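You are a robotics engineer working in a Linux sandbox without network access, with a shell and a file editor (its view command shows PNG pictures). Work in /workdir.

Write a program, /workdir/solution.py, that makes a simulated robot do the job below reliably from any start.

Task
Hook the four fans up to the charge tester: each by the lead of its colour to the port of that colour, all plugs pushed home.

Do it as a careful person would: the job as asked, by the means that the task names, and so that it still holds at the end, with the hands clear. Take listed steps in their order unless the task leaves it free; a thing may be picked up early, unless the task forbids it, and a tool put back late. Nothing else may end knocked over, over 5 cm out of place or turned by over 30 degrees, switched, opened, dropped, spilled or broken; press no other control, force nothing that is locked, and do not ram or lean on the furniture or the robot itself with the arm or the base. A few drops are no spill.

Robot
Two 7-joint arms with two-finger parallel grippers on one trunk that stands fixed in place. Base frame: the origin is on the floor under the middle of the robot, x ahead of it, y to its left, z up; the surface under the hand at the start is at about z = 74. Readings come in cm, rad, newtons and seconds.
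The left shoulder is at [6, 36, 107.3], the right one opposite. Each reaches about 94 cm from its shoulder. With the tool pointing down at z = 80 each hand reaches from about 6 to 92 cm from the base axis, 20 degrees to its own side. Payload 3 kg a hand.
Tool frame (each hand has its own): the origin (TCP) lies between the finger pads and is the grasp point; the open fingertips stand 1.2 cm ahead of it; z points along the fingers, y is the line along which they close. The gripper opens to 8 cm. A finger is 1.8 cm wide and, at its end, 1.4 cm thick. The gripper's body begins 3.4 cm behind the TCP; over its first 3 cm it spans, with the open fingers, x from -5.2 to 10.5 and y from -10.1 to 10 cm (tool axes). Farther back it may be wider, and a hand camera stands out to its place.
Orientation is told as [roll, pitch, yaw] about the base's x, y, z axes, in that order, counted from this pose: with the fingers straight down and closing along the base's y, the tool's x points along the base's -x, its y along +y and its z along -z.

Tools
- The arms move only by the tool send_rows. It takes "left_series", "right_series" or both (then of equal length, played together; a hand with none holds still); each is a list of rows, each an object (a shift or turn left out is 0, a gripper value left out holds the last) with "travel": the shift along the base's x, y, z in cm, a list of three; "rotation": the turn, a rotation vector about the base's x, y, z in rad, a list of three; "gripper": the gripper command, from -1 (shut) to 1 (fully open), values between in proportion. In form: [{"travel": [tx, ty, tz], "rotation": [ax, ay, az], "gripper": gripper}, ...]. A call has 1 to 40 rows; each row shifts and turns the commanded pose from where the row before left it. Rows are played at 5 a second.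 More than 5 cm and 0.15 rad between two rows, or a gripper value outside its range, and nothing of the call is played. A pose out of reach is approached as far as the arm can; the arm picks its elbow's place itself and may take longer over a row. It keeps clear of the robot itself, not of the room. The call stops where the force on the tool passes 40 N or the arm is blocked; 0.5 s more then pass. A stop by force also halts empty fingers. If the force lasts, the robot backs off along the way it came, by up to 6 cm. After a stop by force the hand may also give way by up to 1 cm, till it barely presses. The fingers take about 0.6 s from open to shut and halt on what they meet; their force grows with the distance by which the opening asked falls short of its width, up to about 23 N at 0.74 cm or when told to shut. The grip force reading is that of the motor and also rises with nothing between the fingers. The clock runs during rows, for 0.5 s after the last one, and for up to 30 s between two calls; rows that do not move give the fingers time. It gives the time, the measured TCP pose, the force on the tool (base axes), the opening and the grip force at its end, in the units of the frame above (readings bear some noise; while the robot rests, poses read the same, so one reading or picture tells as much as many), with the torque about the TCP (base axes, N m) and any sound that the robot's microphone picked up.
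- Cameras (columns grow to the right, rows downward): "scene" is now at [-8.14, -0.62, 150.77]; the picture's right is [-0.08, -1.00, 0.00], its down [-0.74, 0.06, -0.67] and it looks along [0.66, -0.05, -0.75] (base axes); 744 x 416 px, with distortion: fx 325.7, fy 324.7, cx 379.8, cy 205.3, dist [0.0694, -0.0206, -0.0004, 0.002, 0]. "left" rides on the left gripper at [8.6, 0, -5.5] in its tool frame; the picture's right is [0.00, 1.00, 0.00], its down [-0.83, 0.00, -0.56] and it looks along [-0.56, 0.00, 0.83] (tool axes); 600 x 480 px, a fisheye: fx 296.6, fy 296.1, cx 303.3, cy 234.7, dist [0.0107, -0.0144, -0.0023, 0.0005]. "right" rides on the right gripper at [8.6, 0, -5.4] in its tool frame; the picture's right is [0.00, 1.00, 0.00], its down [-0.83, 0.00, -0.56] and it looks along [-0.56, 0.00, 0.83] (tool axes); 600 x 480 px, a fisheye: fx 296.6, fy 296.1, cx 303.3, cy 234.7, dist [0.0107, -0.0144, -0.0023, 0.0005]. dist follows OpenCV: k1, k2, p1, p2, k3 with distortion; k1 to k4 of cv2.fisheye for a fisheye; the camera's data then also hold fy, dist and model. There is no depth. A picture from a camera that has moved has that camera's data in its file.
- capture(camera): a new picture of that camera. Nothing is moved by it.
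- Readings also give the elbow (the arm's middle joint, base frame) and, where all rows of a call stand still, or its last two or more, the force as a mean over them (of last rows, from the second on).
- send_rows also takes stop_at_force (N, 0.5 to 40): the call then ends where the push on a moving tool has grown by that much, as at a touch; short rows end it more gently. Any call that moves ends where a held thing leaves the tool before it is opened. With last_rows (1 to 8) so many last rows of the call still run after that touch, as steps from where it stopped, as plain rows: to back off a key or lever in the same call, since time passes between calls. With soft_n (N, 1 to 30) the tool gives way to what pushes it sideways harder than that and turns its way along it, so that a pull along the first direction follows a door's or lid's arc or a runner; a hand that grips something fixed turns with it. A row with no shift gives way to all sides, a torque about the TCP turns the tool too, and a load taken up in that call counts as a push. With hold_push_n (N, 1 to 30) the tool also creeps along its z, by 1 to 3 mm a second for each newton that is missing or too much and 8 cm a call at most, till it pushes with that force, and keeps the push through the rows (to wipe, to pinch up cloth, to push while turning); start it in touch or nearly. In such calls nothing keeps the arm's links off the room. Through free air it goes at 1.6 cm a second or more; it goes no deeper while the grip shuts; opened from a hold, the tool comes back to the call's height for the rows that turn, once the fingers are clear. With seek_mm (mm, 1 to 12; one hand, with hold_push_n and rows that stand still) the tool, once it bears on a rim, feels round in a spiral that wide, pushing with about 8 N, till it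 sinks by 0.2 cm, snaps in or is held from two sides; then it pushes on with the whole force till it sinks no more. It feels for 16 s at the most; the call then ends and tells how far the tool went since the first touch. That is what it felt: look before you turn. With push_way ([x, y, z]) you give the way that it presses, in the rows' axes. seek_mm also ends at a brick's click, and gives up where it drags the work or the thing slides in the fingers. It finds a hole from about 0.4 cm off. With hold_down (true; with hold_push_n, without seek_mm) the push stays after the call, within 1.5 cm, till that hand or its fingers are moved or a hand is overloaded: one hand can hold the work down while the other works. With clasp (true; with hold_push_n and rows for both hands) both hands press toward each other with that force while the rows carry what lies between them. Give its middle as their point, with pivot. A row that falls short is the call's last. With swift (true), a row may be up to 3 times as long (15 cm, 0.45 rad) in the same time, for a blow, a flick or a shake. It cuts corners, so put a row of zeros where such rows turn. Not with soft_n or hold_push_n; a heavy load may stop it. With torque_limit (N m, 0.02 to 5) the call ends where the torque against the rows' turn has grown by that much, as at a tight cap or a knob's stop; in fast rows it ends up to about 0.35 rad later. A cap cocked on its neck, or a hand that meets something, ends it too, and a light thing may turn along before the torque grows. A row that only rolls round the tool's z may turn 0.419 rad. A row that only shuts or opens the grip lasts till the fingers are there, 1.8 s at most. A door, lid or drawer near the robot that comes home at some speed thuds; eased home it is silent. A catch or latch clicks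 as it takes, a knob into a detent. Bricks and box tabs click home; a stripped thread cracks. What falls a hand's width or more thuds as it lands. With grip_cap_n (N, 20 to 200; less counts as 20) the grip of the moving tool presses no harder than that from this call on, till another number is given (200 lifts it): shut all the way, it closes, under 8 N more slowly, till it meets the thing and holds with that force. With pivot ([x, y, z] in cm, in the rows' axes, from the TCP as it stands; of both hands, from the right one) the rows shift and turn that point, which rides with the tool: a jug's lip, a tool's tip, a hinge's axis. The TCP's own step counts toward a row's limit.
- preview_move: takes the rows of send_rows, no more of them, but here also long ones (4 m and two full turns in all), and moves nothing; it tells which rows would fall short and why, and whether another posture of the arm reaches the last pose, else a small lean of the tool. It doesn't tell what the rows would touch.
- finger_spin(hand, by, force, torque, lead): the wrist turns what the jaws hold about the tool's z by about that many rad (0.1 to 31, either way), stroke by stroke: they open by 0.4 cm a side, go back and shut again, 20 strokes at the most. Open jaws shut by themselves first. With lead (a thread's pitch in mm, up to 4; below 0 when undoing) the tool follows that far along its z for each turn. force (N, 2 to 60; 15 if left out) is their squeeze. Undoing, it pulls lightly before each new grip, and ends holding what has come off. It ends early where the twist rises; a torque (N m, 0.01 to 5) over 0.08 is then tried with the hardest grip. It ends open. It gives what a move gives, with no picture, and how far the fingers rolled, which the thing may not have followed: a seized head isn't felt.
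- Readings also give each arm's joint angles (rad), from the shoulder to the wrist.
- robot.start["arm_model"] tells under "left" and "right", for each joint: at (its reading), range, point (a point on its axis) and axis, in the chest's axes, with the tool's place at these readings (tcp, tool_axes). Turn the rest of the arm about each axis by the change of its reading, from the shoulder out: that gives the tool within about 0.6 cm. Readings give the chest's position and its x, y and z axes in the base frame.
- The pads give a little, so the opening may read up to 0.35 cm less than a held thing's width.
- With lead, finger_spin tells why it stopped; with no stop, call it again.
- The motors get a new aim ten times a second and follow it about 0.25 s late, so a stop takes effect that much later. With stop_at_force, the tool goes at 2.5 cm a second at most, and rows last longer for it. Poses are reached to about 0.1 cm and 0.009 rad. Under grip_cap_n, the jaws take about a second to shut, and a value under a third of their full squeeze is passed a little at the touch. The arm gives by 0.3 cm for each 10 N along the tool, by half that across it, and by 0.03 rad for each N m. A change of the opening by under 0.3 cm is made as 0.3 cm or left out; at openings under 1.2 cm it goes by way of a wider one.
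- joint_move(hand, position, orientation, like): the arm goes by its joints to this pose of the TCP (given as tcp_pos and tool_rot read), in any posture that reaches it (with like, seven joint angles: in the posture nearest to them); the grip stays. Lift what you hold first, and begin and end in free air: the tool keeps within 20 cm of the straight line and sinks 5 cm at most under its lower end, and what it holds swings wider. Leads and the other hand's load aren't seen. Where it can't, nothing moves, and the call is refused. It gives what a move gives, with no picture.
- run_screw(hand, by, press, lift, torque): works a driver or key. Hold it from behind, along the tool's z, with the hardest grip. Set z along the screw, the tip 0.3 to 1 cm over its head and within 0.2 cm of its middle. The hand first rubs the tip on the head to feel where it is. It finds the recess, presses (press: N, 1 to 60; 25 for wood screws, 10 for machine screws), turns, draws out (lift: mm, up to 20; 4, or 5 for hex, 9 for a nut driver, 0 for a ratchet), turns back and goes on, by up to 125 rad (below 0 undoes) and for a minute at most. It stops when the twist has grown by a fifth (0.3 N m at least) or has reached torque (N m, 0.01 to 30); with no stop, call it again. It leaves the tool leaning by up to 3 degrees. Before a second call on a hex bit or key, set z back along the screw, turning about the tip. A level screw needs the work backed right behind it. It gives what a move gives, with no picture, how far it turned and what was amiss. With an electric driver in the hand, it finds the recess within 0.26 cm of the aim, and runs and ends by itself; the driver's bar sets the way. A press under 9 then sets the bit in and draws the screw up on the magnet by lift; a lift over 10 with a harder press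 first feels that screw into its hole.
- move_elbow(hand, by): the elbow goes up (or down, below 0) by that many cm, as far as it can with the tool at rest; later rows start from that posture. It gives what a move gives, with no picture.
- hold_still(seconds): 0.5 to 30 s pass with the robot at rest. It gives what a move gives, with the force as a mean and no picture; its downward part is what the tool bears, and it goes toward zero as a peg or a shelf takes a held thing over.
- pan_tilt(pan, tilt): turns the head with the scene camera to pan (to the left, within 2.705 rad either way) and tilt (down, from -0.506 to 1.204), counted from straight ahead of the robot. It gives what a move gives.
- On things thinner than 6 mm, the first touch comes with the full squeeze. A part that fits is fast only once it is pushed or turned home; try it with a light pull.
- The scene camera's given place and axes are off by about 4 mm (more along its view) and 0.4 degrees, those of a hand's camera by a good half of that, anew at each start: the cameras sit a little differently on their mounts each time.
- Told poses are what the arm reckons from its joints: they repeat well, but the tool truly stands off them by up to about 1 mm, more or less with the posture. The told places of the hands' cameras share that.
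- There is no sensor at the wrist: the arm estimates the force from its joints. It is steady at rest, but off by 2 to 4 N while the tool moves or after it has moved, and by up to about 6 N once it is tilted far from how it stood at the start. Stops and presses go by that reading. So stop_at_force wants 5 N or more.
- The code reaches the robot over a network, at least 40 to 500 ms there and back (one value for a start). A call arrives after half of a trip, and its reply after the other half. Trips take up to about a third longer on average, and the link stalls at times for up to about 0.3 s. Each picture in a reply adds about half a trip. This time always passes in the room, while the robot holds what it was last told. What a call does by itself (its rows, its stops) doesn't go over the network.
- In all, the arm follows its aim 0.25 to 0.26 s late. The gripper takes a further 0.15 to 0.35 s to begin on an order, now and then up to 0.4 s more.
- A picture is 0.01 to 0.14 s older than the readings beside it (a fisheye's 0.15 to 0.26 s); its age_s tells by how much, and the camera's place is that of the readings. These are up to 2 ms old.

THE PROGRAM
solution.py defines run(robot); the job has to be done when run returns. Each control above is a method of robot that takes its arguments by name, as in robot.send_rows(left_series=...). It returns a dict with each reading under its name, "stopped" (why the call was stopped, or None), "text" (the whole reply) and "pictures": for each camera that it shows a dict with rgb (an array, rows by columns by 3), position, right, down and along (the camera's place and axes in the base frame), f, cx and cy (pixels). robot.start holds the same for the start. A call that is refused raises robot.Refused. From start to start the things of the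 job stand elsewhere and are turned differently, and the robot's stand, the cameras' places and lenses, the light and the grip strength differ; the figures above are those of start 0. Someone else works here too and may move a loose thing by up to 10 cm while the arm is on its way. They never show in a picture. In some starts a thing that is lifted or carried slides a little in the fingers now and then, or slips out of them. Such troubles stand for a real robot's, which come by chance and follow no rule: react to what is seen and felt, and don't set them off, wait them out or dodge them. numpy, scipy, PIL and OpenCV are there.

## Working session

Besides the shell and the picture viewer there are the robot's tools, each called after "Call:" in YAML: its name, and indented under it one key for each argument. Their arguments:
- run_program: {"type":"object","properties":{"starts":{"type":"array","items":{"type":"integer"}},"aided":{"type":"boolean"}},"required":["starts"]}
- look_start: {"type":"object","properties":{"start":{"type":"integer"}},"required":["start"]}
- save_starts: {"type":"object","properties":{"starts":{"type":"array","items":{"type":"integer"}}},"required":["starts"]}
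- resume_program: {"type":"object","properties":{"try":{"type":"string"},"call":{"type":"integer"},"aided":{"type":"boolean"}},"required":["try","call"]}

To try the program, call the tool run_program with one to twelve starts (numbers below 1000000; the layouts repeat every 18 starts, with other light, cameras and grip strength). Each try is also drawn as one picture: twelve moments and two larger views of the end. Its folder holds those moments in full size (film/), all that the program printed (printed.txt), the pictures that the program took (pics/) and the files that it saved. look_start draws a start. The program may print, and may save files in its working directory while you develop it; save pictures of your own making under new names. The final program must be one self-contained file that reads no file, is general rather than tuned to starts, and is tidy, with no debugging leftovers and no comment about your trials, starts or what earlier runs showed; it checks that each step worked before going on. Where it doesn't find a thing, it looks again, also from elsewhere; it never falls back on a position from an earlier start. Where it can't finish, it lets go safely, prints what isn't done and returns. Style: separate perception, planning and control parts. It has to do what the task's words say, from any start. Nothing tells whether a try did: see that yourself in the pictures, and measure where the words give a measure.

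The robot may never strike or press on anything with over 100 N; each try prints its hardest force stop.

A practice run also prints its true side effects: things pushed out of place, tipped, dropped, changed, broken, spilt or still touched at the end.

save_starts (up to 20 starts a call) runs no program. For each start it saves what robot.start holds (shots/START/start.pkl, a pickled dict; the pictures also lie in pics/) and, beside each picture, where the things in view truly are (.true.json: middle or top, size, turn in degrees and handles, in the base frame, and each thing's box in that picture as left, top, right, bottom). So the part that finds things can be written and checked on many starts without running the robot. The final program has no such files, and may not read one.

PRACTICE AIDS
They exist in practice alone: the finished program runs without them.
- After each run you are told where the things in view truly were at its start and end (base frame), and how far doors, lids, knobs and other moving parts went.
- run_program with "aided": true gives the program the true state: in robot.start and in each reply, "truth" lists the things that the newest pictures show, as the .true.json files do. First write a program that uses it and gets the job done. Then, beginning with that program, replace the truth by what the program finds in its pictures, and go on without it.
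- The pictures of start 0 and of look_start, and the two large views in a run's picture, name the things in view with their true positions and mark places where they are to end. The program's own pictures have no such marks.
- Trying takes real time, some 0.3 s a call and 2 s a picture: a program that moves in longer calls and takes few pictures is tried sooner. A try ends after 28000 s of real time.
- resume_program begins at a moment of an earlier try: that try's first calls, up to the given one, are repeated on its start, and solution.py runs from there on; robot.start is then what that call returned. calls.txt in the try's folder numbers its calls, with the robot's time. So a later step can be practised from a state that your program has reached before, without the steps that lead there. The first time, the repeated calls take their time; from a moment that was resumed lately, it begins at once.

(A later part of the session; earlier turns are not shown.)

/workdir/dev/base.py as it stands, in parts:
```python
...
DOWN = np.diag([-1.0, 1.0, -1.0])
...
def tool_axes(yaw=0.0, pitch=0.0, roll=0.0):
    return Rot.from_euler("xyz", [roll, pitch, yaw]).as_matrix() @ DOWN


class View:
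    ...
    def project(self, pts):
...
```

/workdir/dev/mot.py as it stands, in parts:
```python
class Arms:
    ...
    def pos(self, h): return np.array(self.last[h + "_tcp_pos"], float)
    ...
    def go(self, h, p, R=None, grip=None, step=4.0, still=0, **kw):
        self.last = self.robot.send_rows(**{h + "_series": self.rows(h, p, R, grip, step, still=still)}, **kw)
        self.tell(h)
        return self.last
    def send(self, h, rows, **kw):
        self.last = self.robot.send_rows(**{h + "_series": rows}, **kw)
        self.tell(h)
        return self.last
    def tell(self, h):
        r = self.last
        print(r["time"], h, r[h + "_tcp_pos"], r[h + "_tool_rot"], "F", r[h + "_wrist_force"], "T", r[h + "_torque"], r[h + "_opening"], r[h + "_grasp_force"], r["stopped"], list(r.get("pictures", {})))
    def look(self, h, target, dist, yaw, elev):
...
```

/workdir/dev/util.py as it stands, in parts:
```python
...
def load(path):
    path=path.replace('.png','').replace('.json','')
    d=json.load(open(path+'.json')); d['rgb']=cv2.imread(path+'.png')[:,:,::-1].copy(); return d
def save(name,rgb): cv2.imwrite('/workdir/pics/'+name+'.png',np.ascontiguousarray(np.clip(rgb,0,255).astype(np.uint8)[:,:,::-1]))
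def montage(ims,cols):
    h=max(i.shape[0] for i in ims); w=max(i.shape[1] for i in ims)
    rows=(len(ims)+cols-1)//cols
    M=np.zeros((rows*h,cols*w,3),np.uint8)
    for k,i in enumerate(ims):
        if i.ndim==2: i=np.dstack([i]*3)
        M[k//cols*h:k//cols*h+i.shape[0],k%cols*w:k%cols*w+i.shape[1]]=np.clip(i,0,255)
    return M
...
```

```bash
cd /workdir; head -40 runs/003_start0/printed.txt | cut -c1-250; cat > dev/show.py <<'EOF'
from util import *
run=glob.glob(f'/workdir/runs/{int(sys.argv[1]):03d}_*')[0]
fs=[f for f in sorted(glob.glob(run+'/pics/*.png')) if '/000_' not in f]
sel=eval('fs['+sys.argv[2]+']') if ':' in sys.argv[2] else [fs[int(i)] for i in sys.argv[2].split(',')]
ims=[]
for f in sel:
    im=load(f)['rgb']
    if 'scene' not in f: im=im[::-1,::-1].copy()
    else: im=cv2.resize(im[60:300,230:530],(600,480),interpolation=cv2.INTER_CUBIC)
    cv2.putText(im,f'{fs.index(f)} '+os.path.basename(f),(5,470),0,0.6,(255,255,0),2); ims.append(im)
M=montage(ims,3 if len(ims)<=9 else 4); s=min(1,1500/M.shape[1])
save('a',cv2.resize(M,None,fx=s,fy=s,interpolation=cv2.INTER_AREA)); print(len(fs))
EOF
cd dev; python3 show.py 3 0:3
```

```text
2.1 right [59.96, -29.97, 100.08] [0.0, 0.0, 0.0] F [-1.4, 0.3, 1.2] T [-0.1, -0.12, 0.04] 8.0 0.0 None []
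5.5 right [58.02, -26.95, 83.89] [0.0, -0.002, 1.3] F [-0.7, 0.3, 0.5] T [-0.03, -0.03, 0.2] 8.0 0.0 None []
8.1 left [63.15, 3.97, 83.4] [0.0, -0.002, 1.332] F [-0.5, 0.4, 1.8] T [-0.01, -0.15, -0.14] 4.0 0.0 None []
9.3 left [63.0, 3.85, 78.51] [0.0, -0.002, 1.317] F [-3.0, -1.0, 2.1] T [0.24, -0.44, -0.09] 3.96 0.1 stopped in row 3 (left hand): the force on the tool passed its limit at 40 N (the readings are from after the stop); the commanded pose is now the m
    left [{'name': 'wide pink plug', 'centre': [63.2, 4.4, 74.6], 'size': [1.7, 1.0, 4.6], 'yaw': -14.0, 'tilt': 88, 'foot_top_z': [74.0, 75.1]}]
10.6 left [63.01, 3.85, 78.5] [-0.005, -0.002, 1.32] F [-2.4, 0.2, 1.4] T [0.24, -0.37, -0.13] 3.98 0.0 stopped in row 2 (left hand): the force on the tool changed by as much as was asked; the commanded pose now lies on the row's line, as far along a
    left [{'name': 'wide pink plug', 'centre': [63.2, 4.4, 74.6], 'size': [1.7, 1.0, 4.6], 'yaw': -14.0, 'tilt': 88, 'foot_top_z': [74.0, 75.1]}]
12.0 left [63.02, 3.85, 78.5] [0.003, 0.0, 1.319] F [-1.9, -0.5, 0.4] T [0.29, -0.39, -0.21] 0.0 18.0 None []
time: 12.0
left_tcp_pos: [63.02, 3.85, 78.5]
left_tool_rot: [0.003, 0.0, 1.319]
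left_wrist_force: [-1.9, -0.5, 0.4]
left_mean force: [-2.19, -0.34, 0.66]
left_torque: [0.29, -0.39, -0.21]
left_opening: 0.0
left_grasp_force: 18.0
left_joint angles: [0.545, 0.735, -0.033, 1.772, 0.038, 0.641, 1.808]
left_elbow: [29.49, 22.09, 125.2]
right_tcp_pos: [58.01, -26.97, 83.89]
right_tool_rot: [0.0, -0.002, 1.298]
right_wrist_force: [-2.3, 0.7, 0.9]
right_mean force: [-2.3, 0.74, 0.92]
right_torque: [-0.1, -0.21, 0.16]
right_opening: 8.0
right_grasp_force: 0.0
right_joint angles: [-0.023, 0.347, 0.183, 2.3, -0.126, 0.503, -1.038]
right_elbow: [24.41, -34.9, 134.29]
left joints allow a turn about the tool's z of: [6.109, -0.698]
chest position: [-0.0, -0.01, 107.31]
chest axes: [[1.0, 0.0, 0.0], [0.0, 1.0, 0.0], [0.0, 0.0, 1.0]]
head pan, tilt: [-0.075, 0.843]
stops so far: 1, the hardest at 40 N
    left [{'name': 'wide pink plug', 'centre': [63.2, 4.4, 74.6], 'size': [1.7, 1.0, 4.6], 'yaw': -14.0, 'tilt': 88, 'foot_top_z': [74.0, 75.1]}]
13.2 left [61.09, 4.02, 80.36] [-0.001, 0.002, 1.329] F [1.2, 0.0, 0.6] T [0.2, -0.14, -0.13] 0.0 17.6 None []
    left [{'name': 'wide pink plug', 'centre': [63.2, 4.4, 74.6], 'size': [1.7, 1.0, 4.6], 'yaw': -14.0, 'tilt': 88, 'foot_top_z': [74.0, 75.1]}]
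16.4 left [61.03, -9.54, 78.34] [0.002, -0.002, 0.003] F [0.0, 0.3, 0.0] T [0.1, -0.07, -0.09] 0.0 17.7 None []
    left [{'name': 'wide pink plug', 'centre': [63.2, 4.4, 74.6], 'size': [1.7, 1.0, 4.6], 'yaw': -14.0, 'tilt': 88, 'foot_top_z': [74.0, 75.1]}]
    right [{'name': 'wide pink plug', 'centre': [63.2, 4.4, 74.6], 'size': [1.7, 1.0, 4.6], 'yaw': -14.0, 'tilt': 88, 'foot_top_z': [74.0, 75.1]}]
18.4 left [63.44, -9.42, 78.37] [0.001, -0.002, -0.005] F [0.3, 0.0, -0.2] T [0.15, -0.16, -0.04] 0.0 18.3 None []
    left [{'name': 'wide pink plug', 'centre': [63.2, 4.4, 74.6], 'size': [1.7, 1.0, 4.6], 'yaw': -14.0, 'tilt': 88, 'foot_top_z': [74.0, 75.1]}]
11
```

View /workdir/pics/a.png

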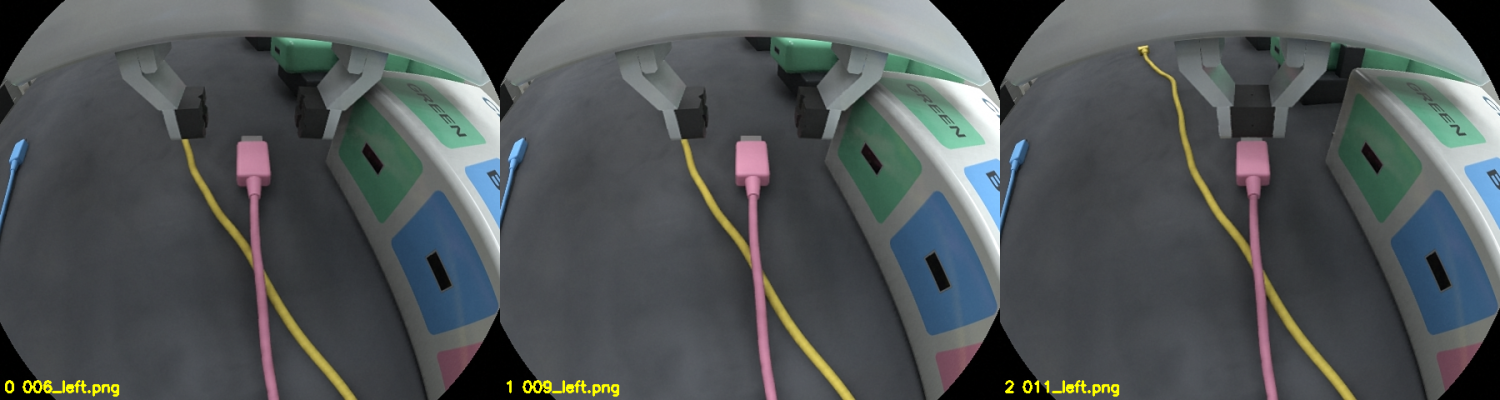

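```bash
cd /workdir; cat >> dev/mot.py <<'EOF'
    def cap(self, c, *names):
        r = self.robot.capture(camera=c)
        print("   ", c, [(x["name"], x["centre"], x["yaw"], x["tilt"], x["foot_top_z"]) for x in r.get("truth", []) if "plug" in x["name"] and any(n in x["name"] for n in names)])
        return r
    def extra(self):
        print("   >>", [l for l in self.last["text"].split("\n") if not l.startswith(("left_", "right_", "chest", "head", "time"))])
EOF
sed -i 's/r\["stopped"\], list(r.get("pictures", {})))/(r["stopped"] or "")[:110])/' dev/mot.py
cat > dev/e2.py <<'EOF'

def run(robot):
    a = Arms(robot)
    def cap(c): a.cap(c, "green")
    a.go("right", [58, -25, 100], tool_axes(0))
    a.go("right", [62, -15, 86], tool_axes(1.4, -0.25))
    h = "left"
    yaw = math.radians(97); e = np.array([math.cos(yaw), math.sin(yaw), 0])
    p = np.array([39.7, 5.9, 75.35]) - 0.45 * e
    a.go(h, p + [0, 0, 8], tool_axes(yaw), grip=0.0)
    a.go(h, p + [0, 0, 1], tool_axes(yaw), still=2)
    a.go(h, p - [0, 0, 0.6], tool_axes(yaw), step=0.1, stop_at_force=6)
    a.go(h, p, tool_axes(yaw)); cap(h)
    a.send(h, [{"gripper": -1}]); a.extra(); cap(h)
    a.go(h, p + [0, 0, 8], tool_axes(yaw), step=1.5); cap(h)
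    a.go(h, [52, 0.85, 83], DOWN, step=2)
    a.go(h, [61, 0.85, 78.4], DOWN, step=2, still=2); cap(h)
    a.go(h, [63.5, 0.85, 78.4], DOWN, step=1, still=2); cap(h); cap("right")
    a.send(h, [{} for _ in range(10)], hold_push_n=25, seek_mm=4, push_way=[1, 0, 0]); a.extra()
    cap(h); cap("right"); cap("scene")
EOF
cat dev/base.py dev/mot.py dev/e2.py > solution.py
```

```text
(no output)
```

Call:
run_program:
  starts: [0]
  aided: true

```text
start 0: the program ran to its end; ended at 30 s after 21 calls; force stops 0; side effects: ct lead green a is still touched; picture: runs/004_start0/film.png
truly, at the start (base frame, cm): pink lead middle [57.3, -20.5, 74.3]; wide pink plug middle [63.2, 4.4, 74.6], turned -14.0 degrees; narrow pink plug middle [51.5, -45.3, 74.5], turned 164.0 degrees; green lead middle [42.8, -19.5, 74.2]; wide green plug middle [39.7, 5.9, 74.5], turned 7.0 degrees; narrow green plug middle [45.8, -44.8, 74.5], turned -173.0 degrees; yellow lead middle [61.2, 3.4, 74.2]; wide yellow plug middle [66.9, -21.5, 74.5], turned -167.0 degrees; narrow yellow plug middle [55.5, 28.2, 74.5], turned 13.0 degrees; blue lead middle [47.8, -13.0, 74.2]; wide blue plug middle [51.1, -38.4, 74.5], turned -175.0 degrees; narrow blue plug middle [44.1, 12.2, 74.5], turned 8.0 degrees
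truly, at the end (base frame, cm): pink lead middle [57.3, -20.5, 74.3]; wide pink plug middle [63.2, 4.4, 74.6], turned -14.0 degrees; narrow pink plug middle [51.5, -45.3, 74.5], turned 164.0 degrees; green lead middle [50.4, -15.6, 75.1]; wide green plug middle [65.9, 0.8, 77.6], turned -90.0 degrees; narrow green plug middle [45.0, -39.8, 74.5], turned -180.0 degrees; yellow lead middle [61.2, 3.4, 74.2]; wide yellow plug middle [66.9, -21.5, 74.5], turned -167.0 degrees; narrow yellow plug middle [55.5, 28.2, 74.5], turned 13.0 degrees; blue lead middle [47.8, -13.0, 74.2]; wide blue plug middle [51.1, -38.4, 74.5], turned -175.0 degrees; narrow blue plug middle [44.1, 12.2, 74.5], turned 8.0 degrees
.5 left [39.7, 5.48, 75.34] [0.0, -0.003, 1.693] F [0.1, 0.1, 0.2] T [0.26, -0.15, -0.16] 4.0 0.0 
    left [('wide green plug', [39.7, 5.9, 74.5], 7.0, 90, [74.0, 75.0]), ('narrow green plug', [45.8, -44.8, 74.5], -173.0, 90, [74.0, 75.0])]
15.1 left [39.71, 5.48, 75.34] [0.0, -0.003, 1.693] F [0.0, 0.1, 0.1] T [0.26, -0.15, -0.16] 1.63 22.8 
   >> ["left joints allow a turn about the tool's z of: [6.283, -0.524]"]
    left [('wide green plug', [39.6, 5.9, 74.5], 7.0, 90, [74.0, 75.0]), ('narrow green plug', [45.8, -44.8, 74.5], -173.0, 90, [74.0, 75.0])]
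17.1 left [39.77, 5.47, 83.33] [0.002, 0.0, 1.691] F [0.8, -1.0, 0.1] T [0.21, -0.11, -0.06] 1.63 23.0 
    left [('wide green plug', [39.7, 5.9, 82.5], 7.0, 90, [82.0, 83.0]), ('narrow green plug', [45.6, -43.5, 74.5], -173.0, 90, [74.0, 75.0])]
20.5 left [52.04, 0.86, 82.88] [-0.007, 0.004, 0.002] F [0.7, -0.4, 1.7] T [0.09, -0.08, -0.07] 1.63 23.1 
22.7 left [60.93, 0.72, 78.4] [-0.002, -0.002, 0.002] F [0.6, -1.0, -0.1] T [0.09, -0.04, -0.03] 1.63 23.1 
    left [('wide green plug', [61.3, 0.8, 77.6], -89.0, 90, [77.0, 78.1]), ('narrow green plug', [45.4, -41.3, 74.5], -172.0, 90, [74.0, 75.0])]
24.4 left [63.5, 0.93, 78.38] [0.0, 0.0, -0.007] F [-0.9, 0.4, 0.5] T [0.02, -0.28, -0.22] 1.63 22.7 
    left [('wide green plug', [63.9, 0.9, 77.5], -90.0, 90, [77.0, 78.0]), ('narrow green plug', [45.2, -40.4, 74.5], -177.0, 90, [74.0, 75.0])]
    right [('wide green plug', [63.9, 0.9, 77.5], -90.0, 90, [77.0, 78.0]), ('narrow green plug', [45.2, -40.4, 74.5], -177.0, 90, [74.0, 75.0])]
29.7 left [65.51, 0.73, 78.53] [0.009, 0.031, -0.005] F [-2.6, 1.7, 0.0] T [-0.23, -0.16, 0.05] 1.63 23.0 stopped in row 10 (left hand): it sank and bears again, or is held from two sides; the commanded pose is now t
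   >> ["left joints allow a turn about the tool's z of: [4.538, -1.396]", 'the left tool went since the first touch: [0.73, -0.06, 0.04]', 'heard: snap', 'stopped in row 10 (left hand): it sank and bears again, or is held from two sides; the commanded pose is now the measured one']
    left [('wide green plug', [65.9, 0.8, 77.6], -90.0, 88, [77.1, 78.2]), ('narrow green plug', [45.0, -39.8, 74.5], -180.0, 90, [74.0, 75.0])]
    right [('wide green plug', [65.9, 0.8, 77.6], -90.0, 88, [77.1, 78.2]), ('narrow green plug', [45.0, -39.8, 74.5], -180.0, 90, [74.0, 75.0])]
    scene [('wide green plug', [65.9, 0.8, 77.6], -90.0, 88, [77.1, 78.2]), ('narrow green plug', [45.0, -39.8, 74.5], -180.0, 90, [74.0, 75.0])]
```

```bash
cd /workdir; head -12 runs/004_start0/printed.txt; cd dev; python3 show.py 4 0:9
```

```text
1.4 right [57.95, -25.02, 99.96] [0.0, 0.002, 0.002] F [-2.2, 1.0, 0.9] T [-0.22, -0.16, 0.13] 8.0 0.0 
4.2 right [62.07, -14.89, 86.11] [0.0, -0.253, 1.401] F [-2.0, -0.4, 1.4] T [0.05, -0.21, 0.1] 8.0 0.0 
7.9 left [39.74, 5.44, 83.34] [0.002, 0.007, 1.695] F [-0.3, -0.3, 1.9] T [0.17, 0.0, -0.07] 4.0 0.0 
9.3 left [39.77, 5.51, 76.31] [0.0, -0.003, 1.693] F [-0.9, 0.1, -0.1] T [0.04, -0.33, -0.1] 4.0 0.1 
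12.7 left [39.79, 5.47, 75.26] [0.0, -0.003, 1.693] F [-0.4, 0.8, 0.6] T [0.21, -0.21, -0.07] 4.0 0.0 stopped in row 14 (left hand): the force on the tool changed by as much as was asked; the commanded pose now l
13.5 left [39.7, 5.48, 75.34] [0.0, -0.003, 1.693] F [0.1, 0.1, 0.2] T [0.26, -0.15, -0.16] 4.0 0.0 
    left [('wide green plug', [39.7, 5.9, 74.5], 7.0, 90, [74.0, 75.0]), ('narrow green plug', [45.8, -44.8, 74.5], -173.0, 90, [74.0, 75.0])]
15.1 left [39.71, 5.48, 75.34] [0.0, -0.003, 1.693] F [0.0, 0.1, 0.1] T [0.26, -0.15, -0.16] 1.63 22.8 
   >> ["left joints allow a turn about the tool's z of: [6.283, -0.524]"]
    left [('wide green plug', [39.6, 5.9, 74.5], 7.0, 90, [74.0, 75.0]), ('narrow green plug', [45.8, -44.8, 74.5], -173.0, 90, [74.0, 75.0])]
17.1 left [39.77, 5.47, 83.33] [0.002, 0.0, 1.691] F [0.8, -1.0, 0.1] T [0.21, -0.11, -0.06] 1.63 23.0 
    left [('wide green plug', [39.7, 5.9, 82.5], 7.0, 90, [82.0, 83.0]), ('narrow green plug', [45.6, -43.5, 74.5], -173.0, 90, [74.0, 75.0])]
9
```

View /workdir/pics/a.png

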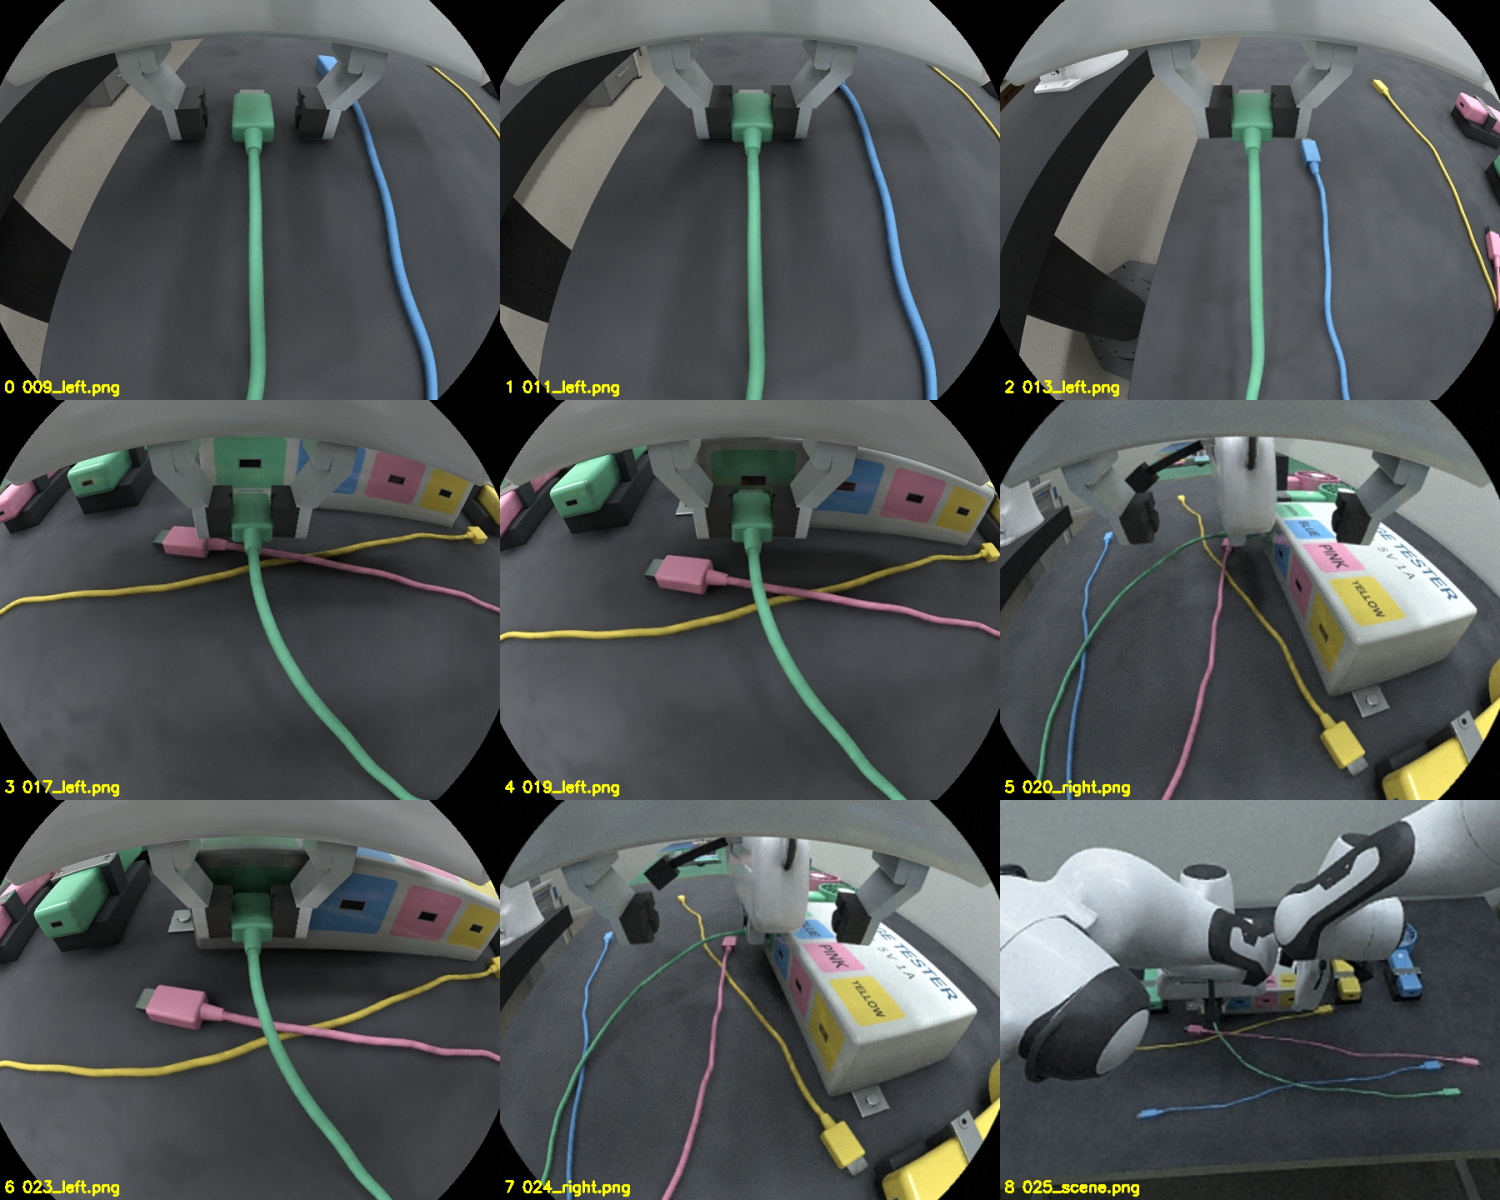

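```bash
cd /workdir; cat >> dev/mot.py <<'EOF'
    def pick(self, h, xy, heading, back=0.45, flip=0):
        yaw = math.radians(heading); e = np.array([math.cos(yaw), math.sin(yaw), 0])
        p = np.array([xy[0], xy[1], 75.33]) - back * e
        R = tool_axes(yaw + flip * math.pi)
        self.go(h, p + [0, 0, 10], R, grip=-0.1)
        self.go(h, p + [0, 0, 1], R, step=2)
        self.go(h, p, R, step=0.5, stop_at_force=8)
        self.send(h, [{"gripper": -1}])
        self.go(h, p + [0, 0, 6], R, step=1.5)
    def plug(self, h, s, *names):
        self.go(h, [s[0] - 7, s[1], 81], DOWN, step=2, still=2)
        self.go(h, [s[0] - 3.4, s[1], 78.45], DOWN, step=1, still=2); self.cap(h, *names)
        self.send(h, [{} for _ in range(10)], hold_push_n=25, seek_mm=4, push_way=[1, 0, 0]); self.extra()
        self.send(h, [{"gripper": -0.2}]); self.cap(h, *names)
        self.go(h, self.pos(h) + [-1, 0, 10], DOWN); self.cap(h, *names)
EOF
cat > dev/e2.py <<'EOF'

def run(robot):
    a = Arms(robot)
    a.send("left", [{"gripper": -0.2}])
    a.go("left", a.pos("left") + [-1, 0, 10], DOWN)
    a.go("left", [35, 50, 105], DOWN)
    h = "right"
    a.go(h, [50, -30, 95], DOWN)
    a.pick(h, [45, -39.8], -90, 0.35)
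    a.go(h, [48, -20, 84], DOWN, step=2); a.cap("scene", "green")
    a.go(h, [52, 5, 84], DOWN, step=2); a.cap(h, "green")
    a.plug(h, [67.2, 12.17], "green")
    a.go(h, [45, -35, 105], DOWN); a.cap("scene", "green", "blue")
    a.pick(h, [51.1, -38.4], -85)
    a.go(h, [50, -20, 110], DOWN, step=3); a.cap("scene", "blue")
    a.go(h, [48, -20, 130], DOWN, step=3); a.cap("scene", "blue"); a.cap(h, "blue"); a.cap("left", "blue")
EOF
cat dev/base.py dev/mot.py dev/e2.py > solution.py
```

```text
(no output)
```

Call:
resume_program:
  try: "004_start0"
  call: 21
  aided: true

```text
start 0: the program ran to its end; ended at 86 s after 34 calls; force stops 0; side effects: ct lead blue a is still touched; picture: runs/005_start0/film.png
truly, at the start (base frame, cm): pink lead middle [57.3, -20.5, 74.3]; wide pink plug middle [63.2, 4.4, 74.6], turned -14.0 degrees; narrow pink plug middle [51.5, -45.3, 74.5], turned 164.0 degrees; green lead middle [42.8, -19.5, 74.2]; wide green plug middle [39.7, 5.9, 74.5], turned 7.0 degrees; narrow green plug middle [45.8, -44.8, 74.5], turned -173.0 degrees; yellow lead middle [61.2, 3.4, 74.2]; wide yellow plug middle [66.9, -21.5, 74.5], turned -167.0 degrees; narrow yellow plug middle [55.5, 28.2, 74.5], turned 13.0 degrees; blue lead middle [47.8, -13.0, 74.2]; wide blue plug middle [51.1, -38.4, 74.5], turned -175.0 degrees; narrow blue plug middle [44.1, 12.2, 74.5], turned 8.0 degrees
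truly, at the end (base frame, cm): pink lead middle [57.1, -20.7, 74.3]; wide pink plug middle [63.2, 4.2, 74.6], turned -14.0 degrees; narrow pink plug middle [51.5, -45.6, 74.5], turned 173.0 degrees; green lead middle [52.9, 6.7, 77.6]; wide green plug middle [65.9, 0.8, 77.6], turned -91.0 degrees; narrow green plug middle [65.8, 12.5, 77.6], turned -90.0 degrees; yellow lead middle [61.2, 3.4, 74.2]; wide yellow plug middle [66.9, -21.5, 74.5], turned -167.0 degrees; narrow yellow plug middle [55.5, 28.2, 74.5], turned 13.0 degrees; blue lead middle [41.4, -17.7, 107.6]; wide blue plug middle [48.4, -20.0, 128.8], turned -92.0 degrees; narrow blue plug middle [40.9, -14.4, 82.3], turned 88.0 degrees
3]', 'heard: snap', 'stopped in row 10 (right hand): it sank and bears again, or is held from two sides; the commanded pose is now the measured one']
65.7 right [65.54, 12.51, 78.41] [-0.005, 0.03, -0.002] F [-2.2, -1.7, 0.9] T [0.0, -0.25, -0.02] 3.23 0.2 
    right [('wide green plug', [65.9, 0.8, 77.6], -91.0, 90, [77.1, 78.1]), ('narrow green plug', [65.8, 12.5, 77.6], -90.0, 91, [77.1, 78.1])]
67.3 right [64.57, 12.53, 88.41] [0.0, 0.004, 0.0] F [-0.5, -1.4, -0.2] T [-0.02, -0.03, -0.03] 3.23 0.0 
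    right [('wide green plug', [65.9, 0.8, 77.6], -91.0, 90, [77.1, 78.1]), ('narrow green plug', [65.8, 12.5, 77.6], -90.0, 91, [77.1, 78.1])]
70.9 right [44.91, -35.1, 104.93] [0.001, -0.002, 0.002] F [-1.3, 0.2, -1.1] T [0.05, -0.03, 0.24] 3.23 0.1 
    scene [('wide green plug', [65.9, 0.8, 77.6], -91.0, 90, [77.1, 78.1]), ('narrow green plug', [65.8, 12.5, 77.6], -90.0, 91, [77.1, 78.1]), ('wide blue plug', [51.1, -38.4, 74.5], -175.0, 90, [74.0, 75.0]), ('narrow blue plug', [44.1, 12.2, 74.5], 8.0, 90, [74.0, 75.0])]
73.9 right [51.16, -37.87, 85.38] [0.0, -0.002, -1.485] F [-0.8, -0.5, -0.8] T [-0.06, -0.08, 0.12] 3.62 0.0 
75.5 right [51.03, -38.01, 76.37] [0.002, -0.002, -1.482] F [-2.9, 0.6, -1.3] T [-0.1, -0.26, 0.13] 3.62 0.1 
77.1 right [51.08, -37.96, 75.64] [0.002, -0.002, -1.482] F [0.7, -0.2, 1.1] T [-0.08, 0.01, 0.13] 3.62 0.1 stopped in row 3 (right hand): the force on the tool changed by as much as was asked; the commanded pose now l
78.3 right [51.09, -37.95, 75.65] [0.002, -0.002, -1.482] F [0.8, -0.1, 0.6] T [-0.09, 0.03, 0.13] 1.61 22.9 
79.9 right [50.99, -38.0, 81.27] [-0.004, -0.002, -1.484] F [-1.9, 0.1, -0.7] T [-0.07, -0.02, -0.09] 1.61 23.1 
82.9 right [50.0, -20.0, 110.01] [-0.004, 0.003, 0.004] F [-0.6, -1.6, -0.4] T [0.14, -0.12, -0.05] 1.61 23.3 
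    scene [('wide blue plug', [50.4, -20.0, 108.9], -91.0, 90, [108.4, 109.4]), ('narrow blue plug', [43.2, 7.2, 75.1], 83.0, 73, [73.8, 76.3])]
85.1 right [48.03, -20.02, 129.96] [0.005, 0.0, -0.009] F [-1.2, -1.5, -2.4] T [0.1, 0.1, 0.04] 1.61 23.1 
    scene [('wide blue plug', [48.4, -20.0, 128.8], -92.0, 90, [128.3, 129.3]), ('narrow blue plug', [41.5, -14.9, 82.3], 89.0, 8, [80.0, 84.5])]
    right [('wide blue plug', [48.4, -20.0, 128.8], -92.0, 90, [128.3, 129.3]), ('narrow blue plug', [40.9, -13.3, 82.5], 86.0, 7, [80.2, 84.7])]
    left [('wide blue plug', [48.4, -20.0, 128.8], -92.0, 90, [128.3, 129.3]), ('narrow blue plug', [40.9, -13.9, 82.4], 88.0, 10, [80.1, 84.6])]
```

```bash
cd /workdir; ls runs; head -14 runs/005_*/printed.txt; cd dev; python3 show.py 5 -10:
```

```text
002_start0
003_start0
004_start0
005_start0
31.2 left [65.54, 0.74, 78.53] [0.009, 0.032, -0.005] F [-1.5, 1.7, -0.4] T [-0.22, -0.14, 0.01] 3.23 0.0 
32.7 left [64.54, 0.79, 88.4] [-0.002, 0.003, -0.003] F [0.4, 0.2, -1.5] T [-0.08, -0.02, 0.0] 3.23 0.0 
36.4 left [35.0, 49.86, 105.1] [-0.002, -0.002, -0.005] F [1.0, -0.7, 0.8] T [0.22, 0.02, -0.14] 3.23 0.1 
39.2 right [49.96, -30.06, 95.07] [0.004, 0.002, -0.002] F [-1.0, -1.4, -1.8] T [0.11, -0.04, 0.0] 8.0 0.1 
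42.2 right [45.02, -39.35, 85.41] [-0.005, 0.0, -1.571] F [-0.6, 0.4, 0.4] T [-0.11, 0.19, 0.04] 3.56 0.0 
43.8 right [45.0, -39.49, 76.28] [0.002, 0.0, -1.569] F [-1.3, 0.3, -0.3] T [-0.16, -0.19, -0.01] 3.56 0.0 
44.8 right [45.0, -39.49, 75.28] [0.0, 0.0, -1.569] F [-2.0, -0.4, 0.3] T [-0.13, -0.19, 0.05] 3.56 0.0 
46.0 right [45.01, -39.49, 75.28] [0.0, 0.0, -1.569] F [-1.8, -0.4, 0.2] T [-0.13, -0.18, 0.04] 1.24 22.7 
47.7 right [45.05, -39.37, 81.35] [0.0, 0.0, -1.569] F [-2.0, -1.3, -2.1] T [-0.11, -0.19, 0.04] 1.24 22.5 
50.7 right [48.08, -20.12, 84.02] [-0.003, 0.0, -0.003] F [-0.7, -1.5, -0.3] T [0.1, -0.23, -0.05] 1.24 22.8 
    scene [('wide green plug', [65.9, 0.8, 77.6], -90.0, 89, [77.1, 78.2]), ('narrow green plug', [48.3, -20.1, 83.2], -91.0, 90, [82.7, 83.7])]
54.1 right [51.93, 4.97, 83.99] [0.002, 0.0, 0.0] F [-0.7, -1.1, -1.6] T [-0.02, -0.14, 0.06] 1.24 23.1 
    right [('wide green plug', [65.9, 0.8, 77.6], -90.0, 89, [77.1, 78.2]), ('narrow green plug', [52.2, 4.9, 83.2], -90.0, 90, [82.7, 83.7])]
56.5 right [60.18, 12.18, 80.98] [0.0, -0.004, 0.0] F [-1.0, 0.7, -1.0] T [-0.15, -0.28, 0.07] 1.24 22.7 
11
```

View /workdir/pics/a.png

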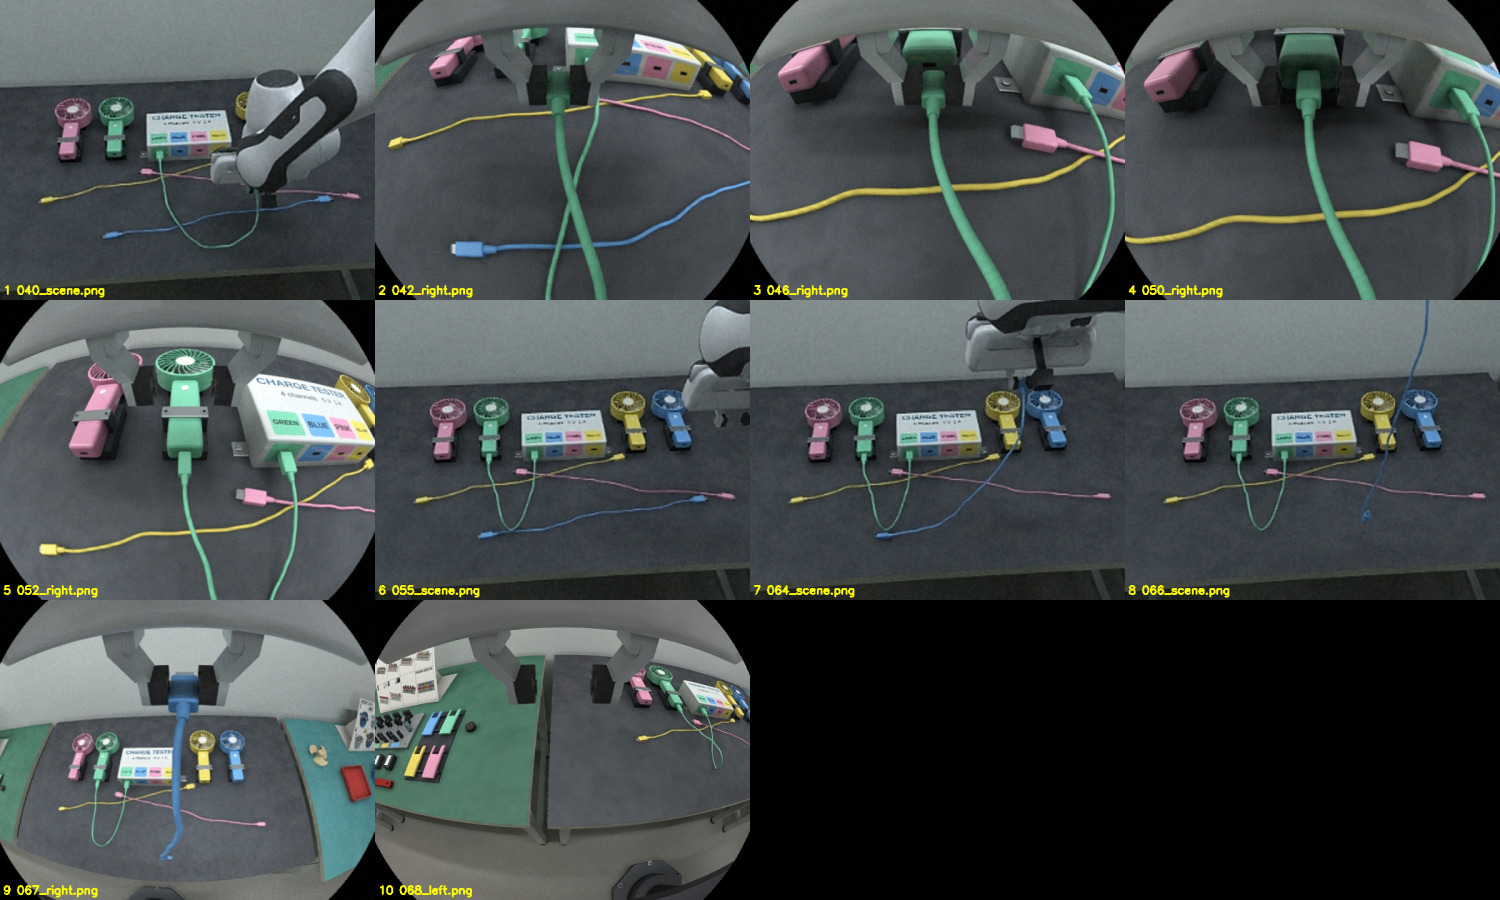

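Call:
save_starts:
  starts: [18,19,20,21,22,23,24,25,26,27,28,29,30,31,32,33,34,35]

```text
shots/18: start.pkl, pics/000_scene.true.json, pics/000_right.true.json, pics/000_left.true.json
shots/19: start.pkl, pics/000_scene.true.json, pics/000_right.true.json, pics/000_left.true.json
shots/20: start.pkl, pics/000_scene.true.json, pics/000_right.true.json, pics/000_left.true.json
shots/21: start.pkl, pics/000_scene.true.json, pics/000_right.true.json, pics/000_left.true.json
shots/22: start.pkl, pics/000_scene.true.json, pics/000_right.true.json, pics/000_left.true.json
shots/23: start.pkl, pics/000_scene.true.json, pics/000_right.true.json, pics/000_left.true.json
shots/24: start.pkl, pics/000_scene.true.json, pics/000_right.true.json, pics/000_left.true.json
shots/25: start.pkl, pics/000_scene.true.json, pics/000_right.true.json, pics/000_left.true.json
shots/26: start.pkl, pics/000_scene.true.json, pics/000_right.true.json, pics/000_left.true.json
shots/27: start.pkl, pics/000_scene.true.json, pics/000_right.true.json, pics/000_left.true.json
shots/28: start.pkl, pics/000_scene.true.json, pics/000_right.true.json, pics/000_left.true.json
shots/29: start.pkl, pics/000_scene.true.json, pics/000_right.true.json, pics/000_left.true.json
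shots/30: start.pkl, pics/000_scene.true.json, pics/000_right.true.json, pics/000_left.true.json
shots/31: start.pkl, pics/000_scene.true.json, pics/000_right.true.json, pics/000_left.true.json
shots/32: start.pkl, pics/000_scene.true.json, pics/000_right.true.json, pics/000_left.true.json
shots/33: start.pkl, pics/000_scene.true.json, pics/000_right.true.json, pics/000_left.true.json
shots/34: start.pkl, pics/000_scene.true.json, pics/000_right.true.json, pics/000_left.true.json
shots/35: start.pkl, pics/000_scene.true.json, pics/000_right.true.json, pics/000_left.true.json
```

```bash
cd /workdir/dev; cat > col.py <<'EOF'
from util import *
res={}
for s in range(36):
    d=pickle.load(open(f'../shots/{s}/start.pkl','rb'))
    T={}
    for c in ['scene','left','right']:
        for t in json.load(open(f'../shots/{s}/pics/000_{c}.true.json'))['things']: T[t['name']]=t
    mid=np.mean([t['centre'] for t in T.values()],0)
    line=f'{s:2d} '
    for c in ['left','right','scene']:
        v=View(d['pictures'][c]);H,W=v.rgb.shape[:2]
        g=np.array([[mid[0]+a,mid[1]+b,74] for a in np.linspace(-8,8,30) for b in np.linspace(-25,25,60)])
        q=np.round(v.project(g)).astype(int);q=q[(q[:,0]>0)&(q[:,0]<W)&(q[:,1]>0)&(q[:,1]<(300 if c!='scene' else H))&(np.linalg.norm(q-v.c,axis=1)<290)]
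        tb=np.median(v.rgb[q[:,1],q[:,0]],0)
        n=(v.rgb.astype(float)-cv2.GaussianBlur(v.rgb.astype(float),(0,0),2))[q[:,1],q[:,0],1]
        line+=f'{c[0]} f{v.f[0]:.0f} {tb.astype(int)} n{1.48*np.median(abs(n)):.1f} | '
        for nme,t in T.items():
            if 'plug' not in nme: continue
            p=np.round(v.project(np.array(t['centre'])+[0,0,.4])).astype(int)
            if 0<p[0]<W and 0<p[1]<300 and np.linalg.norm(p-v.c)<290 and c!='scene':
                res.setdefault(nme.split()[1],[]).append((v.rgb[p[1],p[0]].astype(float),tb))
    if s%3==0: print(line)
def hsv(a): return cv2.cvtColor(a[None].astype(np.float32),cv2.COLOR_RGB2HSV)[0]
TB=np.array([b for k in res for a,b in res[k]]);print('table ratio',np.percentile(TB/TB[:,1:2],[0,5,50,95,100],axis=0).T,np.percentile(TB[:,1],[0,50,100]))
m=np.median(TB/TB[:,1:2],0)
for k,l in res.items():
    A=np.array([a for a,b in l]);B=np.array([b for a,b in l])
    print(k,len(A),np.median(A,0),'raw',np.percentile(hsv(A),[0,5,50,95,100],axis=0).T.round(2).tolist())
    print('    wb',np.median(A/B,0),np.percentile(hsv(A/B),[0,5,50,95,100],axis=0).T.round(2).tolist())
EOF
python3 col.py
```

```text
 0 l f297 [69 72 75] n1.3 | r f297 [77 83 88] n3.1 | s f326 [56 62 68] n3.4 | 
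 3 l f297 [83 82 76] n1.8 | r f297 [100  99  94] n2.4 | s f345 [90 90 91] n3.0 | 
 6 l f297 [93 91 85] n1.9 | r f297 [79 79 76] n3.0 | s f313 [58 59 58] n7.0 | 
 9 l f297 [79 87 92] n1.4 | r f297 [74 79 80] n1.8 | s f300 [65 69 71] n5.0 | 
12 l f297 [86 87 87] n1.4 | r f297 [85 87 88] n2.5 | s f304 [72 73 73] n2.4 | 
15 l f297 [65 66 66] n3.6 | r f297 [70 72 72] n2.2 | s f252 [63 69 72] n5.0 | 
18 l f297 [86 89 94] n1.7 | r f297 [81 85 92] n2.4 | s f306 [68 73 79] n3.4 | 
21 l f297 [89 91 88] n2.2 | r f297 [93 95 94] n1.3 | s f259 [76 76 74] n4.7 | 
24 l f297 [92 89 86] n2.7 | r f297 [89 91 92] n3.8 | s f302 [83 80 77] n8.9 | 
27 l f297 [71 75 79] n3.2 | r f297 [67 73 80] n1.8 | s f293 [62 67 72] n5.3 | 
30 l f297 [81 88 92] n1.3 | r f297 [82 87 91] n1.2 | s f342 [82 87 92] n3.6 | 
33 l f297 [74 74 74] n2.2 | r f297 [72 74 74] n2.0 | s f340 [67 70 71] n3.9 | 
table ratio [[0.908 0.919 0.978 1.029 1.041]
 [1.    1.    1.    1.    1.   ]
 [0.919 0.932 1.    1.075 1.11 ]] [ 57.  81. 110.]
pink 112 [226.5 161.5 181. ] raw [[313.33, 324.22, 341.85, 350.87, 356.39], [0.18, 0.2, 0.28, 0.33, 0.35], [145.0, 179.75, 226.5, 255.0, 255.0]]
    wb [2.903 2.043 2.279] [[326.45, 332.47, 343.1, 345.86, 346.78], [0.17, 0.21, 0.31, 0.33, 0.35], [1.96, 2.42, 2.9, 3.23, 3.44]]
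yellow 126 [229.5 214.  106.5] raw [[46.15, 48.48, 52.33, 58.64, 60.0], [0.4, 0.44, 0.54, 0.61, 0.63], [77.0, 180.0, 229.5, 255.0, 255.0]]
    wb [2.925 2.653 1.328] [[45.74, 47.21, 49.4, 57.57, 62.64], [0.38, 0.45, 0.56, 0.6, 0.61], [1.04, 2.44, 2.93, 3.24, 3.44]]
green 74 [138.  207.  165.5] raw [[127.62, 134.83, 144.09, 157.16, 161.54], [0.26, 0.28, 0.34, 0.38, 0.43], [130.0, 165.25, 207.0, 242.1, 251.0]]
    wb [1.77  2.594 2.102] [[139.22, 140.86, 143.97, 147.23, 150.2], [0.26, 0.28, 0.32, 0.35, 0.37], [1.65, 2.23, 2.59, 2.87, 3.02]]
blue 100 [125.  178.5 224. ] raw [[198.2, 202.61, 206.94, 210.32, 210.73], [0.31, 0.35, 0.44, 0.5, 0.56], [68.0, 172.65, 224.0, 255.0, 255.0]]
    wb [1.624 2.24  2.765] [[195.01, 202.61, 208.26, 210.48, 211.52], [0.29, 0.35, 0.43, 0.47, 0.48], [0.93, 2.34, 2.77, 3.03, 3.33]]
```

```bash
cd /workdir/dev; python3 -c "
from util import *
ims=[]
for s in range(0,36):
    d=pickle.load(open(f'../shots/{s}/start.pkl','rb'))
    for c in ['left','right']:
        v=View(d['pictures'][c]);R=Rot.from_euler('xyz',d[c+'_tool_rot']).as_matrix()@DOWN
        if s<6: print(s,c,R.T@(v.pos-d[c+'_tcp_pos']),(R.T@v.R).T.ravel(),v.f,v.c,v.dist)
        if s<4: ims.append(cv2.resize(v.rgb[290:400,130:480],None,fx=2.2,fy=2.2,interpolation=cv2.INTER_CUBIC).astype(float)*1.4)
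save('a',montage(ims,2))
"
```

```text
0 left [ 8.559  0.03  -5.487] [-0.001  1.     0.001 -0.828 -0.    -0.561 -0.561 -0.001  0.828] [296.6 296.1] [303.3 234.7] [ 0.011 -0.014 -0.002  0.001]
0 right [ 8.6   0.05 -5.52] [ 0.001  1.     0.001 -0.827  0.001 -0.562 -0.562 -0.     0.827] [296.6 296.1] [303.3 234.7] [ 0.011 -0.014 -0.002  0.001]
1 left [ 8.56  0.01 -5.5 ] [-0.001  1.    -0.    -0.828 -0.001 -0.561 -0.561 -0.     0.828] [296.6 296.1] [303.3 234.7] [ 0.011 -0.014 -0.002  0.001]
1 right [ 8.59  0.09 -5.54] [-0.001  1.     0.    -0.827 -0.001 -0.562 -0.562 -0.001  0.827] [296.6 296.1] [303.3 234.7] [ 0.011 -0.014 -0.002  0.001]
2 left [ 8.57  -0.007 -5.46 ] [ 0.001  1.    -0.001 -0.826  0.001 -0.564 -0.564  0.001  0.826] [296.6 296.1] [303.3 234.7] [ 0.011 -0.014 -0.002  0.001]
2 right [ 8.53  0.05 -5.54] [ 0.001  1.    -0.001 -0.827 -0.    -0.562 -0.562  0.001  0.827] [296.6 296.1] [303.3 234.7] [ 0.011 -0.014 -0.002  0.001]
3 left [ 8.58 -0.03 -5.5 ] [ 0.001  1.    -0.    -0.827  0.001 -0.562 -0.562  0.001  0.827] [296.6 296.1] [303.3 234.7] [ 0.011 -0.014 -0.002  0.001]
3 right [ 8.54  0.01 -5.51] [ 0.002  1.    -0.001 -0.827  0.001 -0.562 -0.562  0.001  0.827] [296.6 296.1] [303.3 234.7] [ 0.011 -0.014 -0.002  0.001]
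4 left [ 8.59  0.01 -5.47] [-0.     1.    -0.001 -0.827 -0.001 -0.562 -0.562  0.001  0.827] [296.6 296.1] [303.3 234.7] [ 0.011 -0.014 -0.002  0.001]
4 right [ 8.58   0.083 -5.51 ] [ 0.     1.    -0.001 -0.827 -0.001 -0.563 -0.563  0.001  0.827] [296.6 296.1] [303.3 234.7] [ 0.011 -0.014 -0.002  0.001]
5 left [ 8.56  -0.013 -5.49 ] [-0.001  1.     0.001 -0.827 -0.    -0.562 -0.562 -0.001  0.827] [296.6 296.1] [303.3 234.7] [ 0.011 -0.014 -0.002  0.001]
5 right [ 8.51  0.04 -5.56] [-0.001  1.     0.001 -0.827 -0.    -0.562 -0.562 -0.001  0.827] [296.6 296.1] [303.3 234.7] [ 0.011 -0.014 -0.002  0.001]
```

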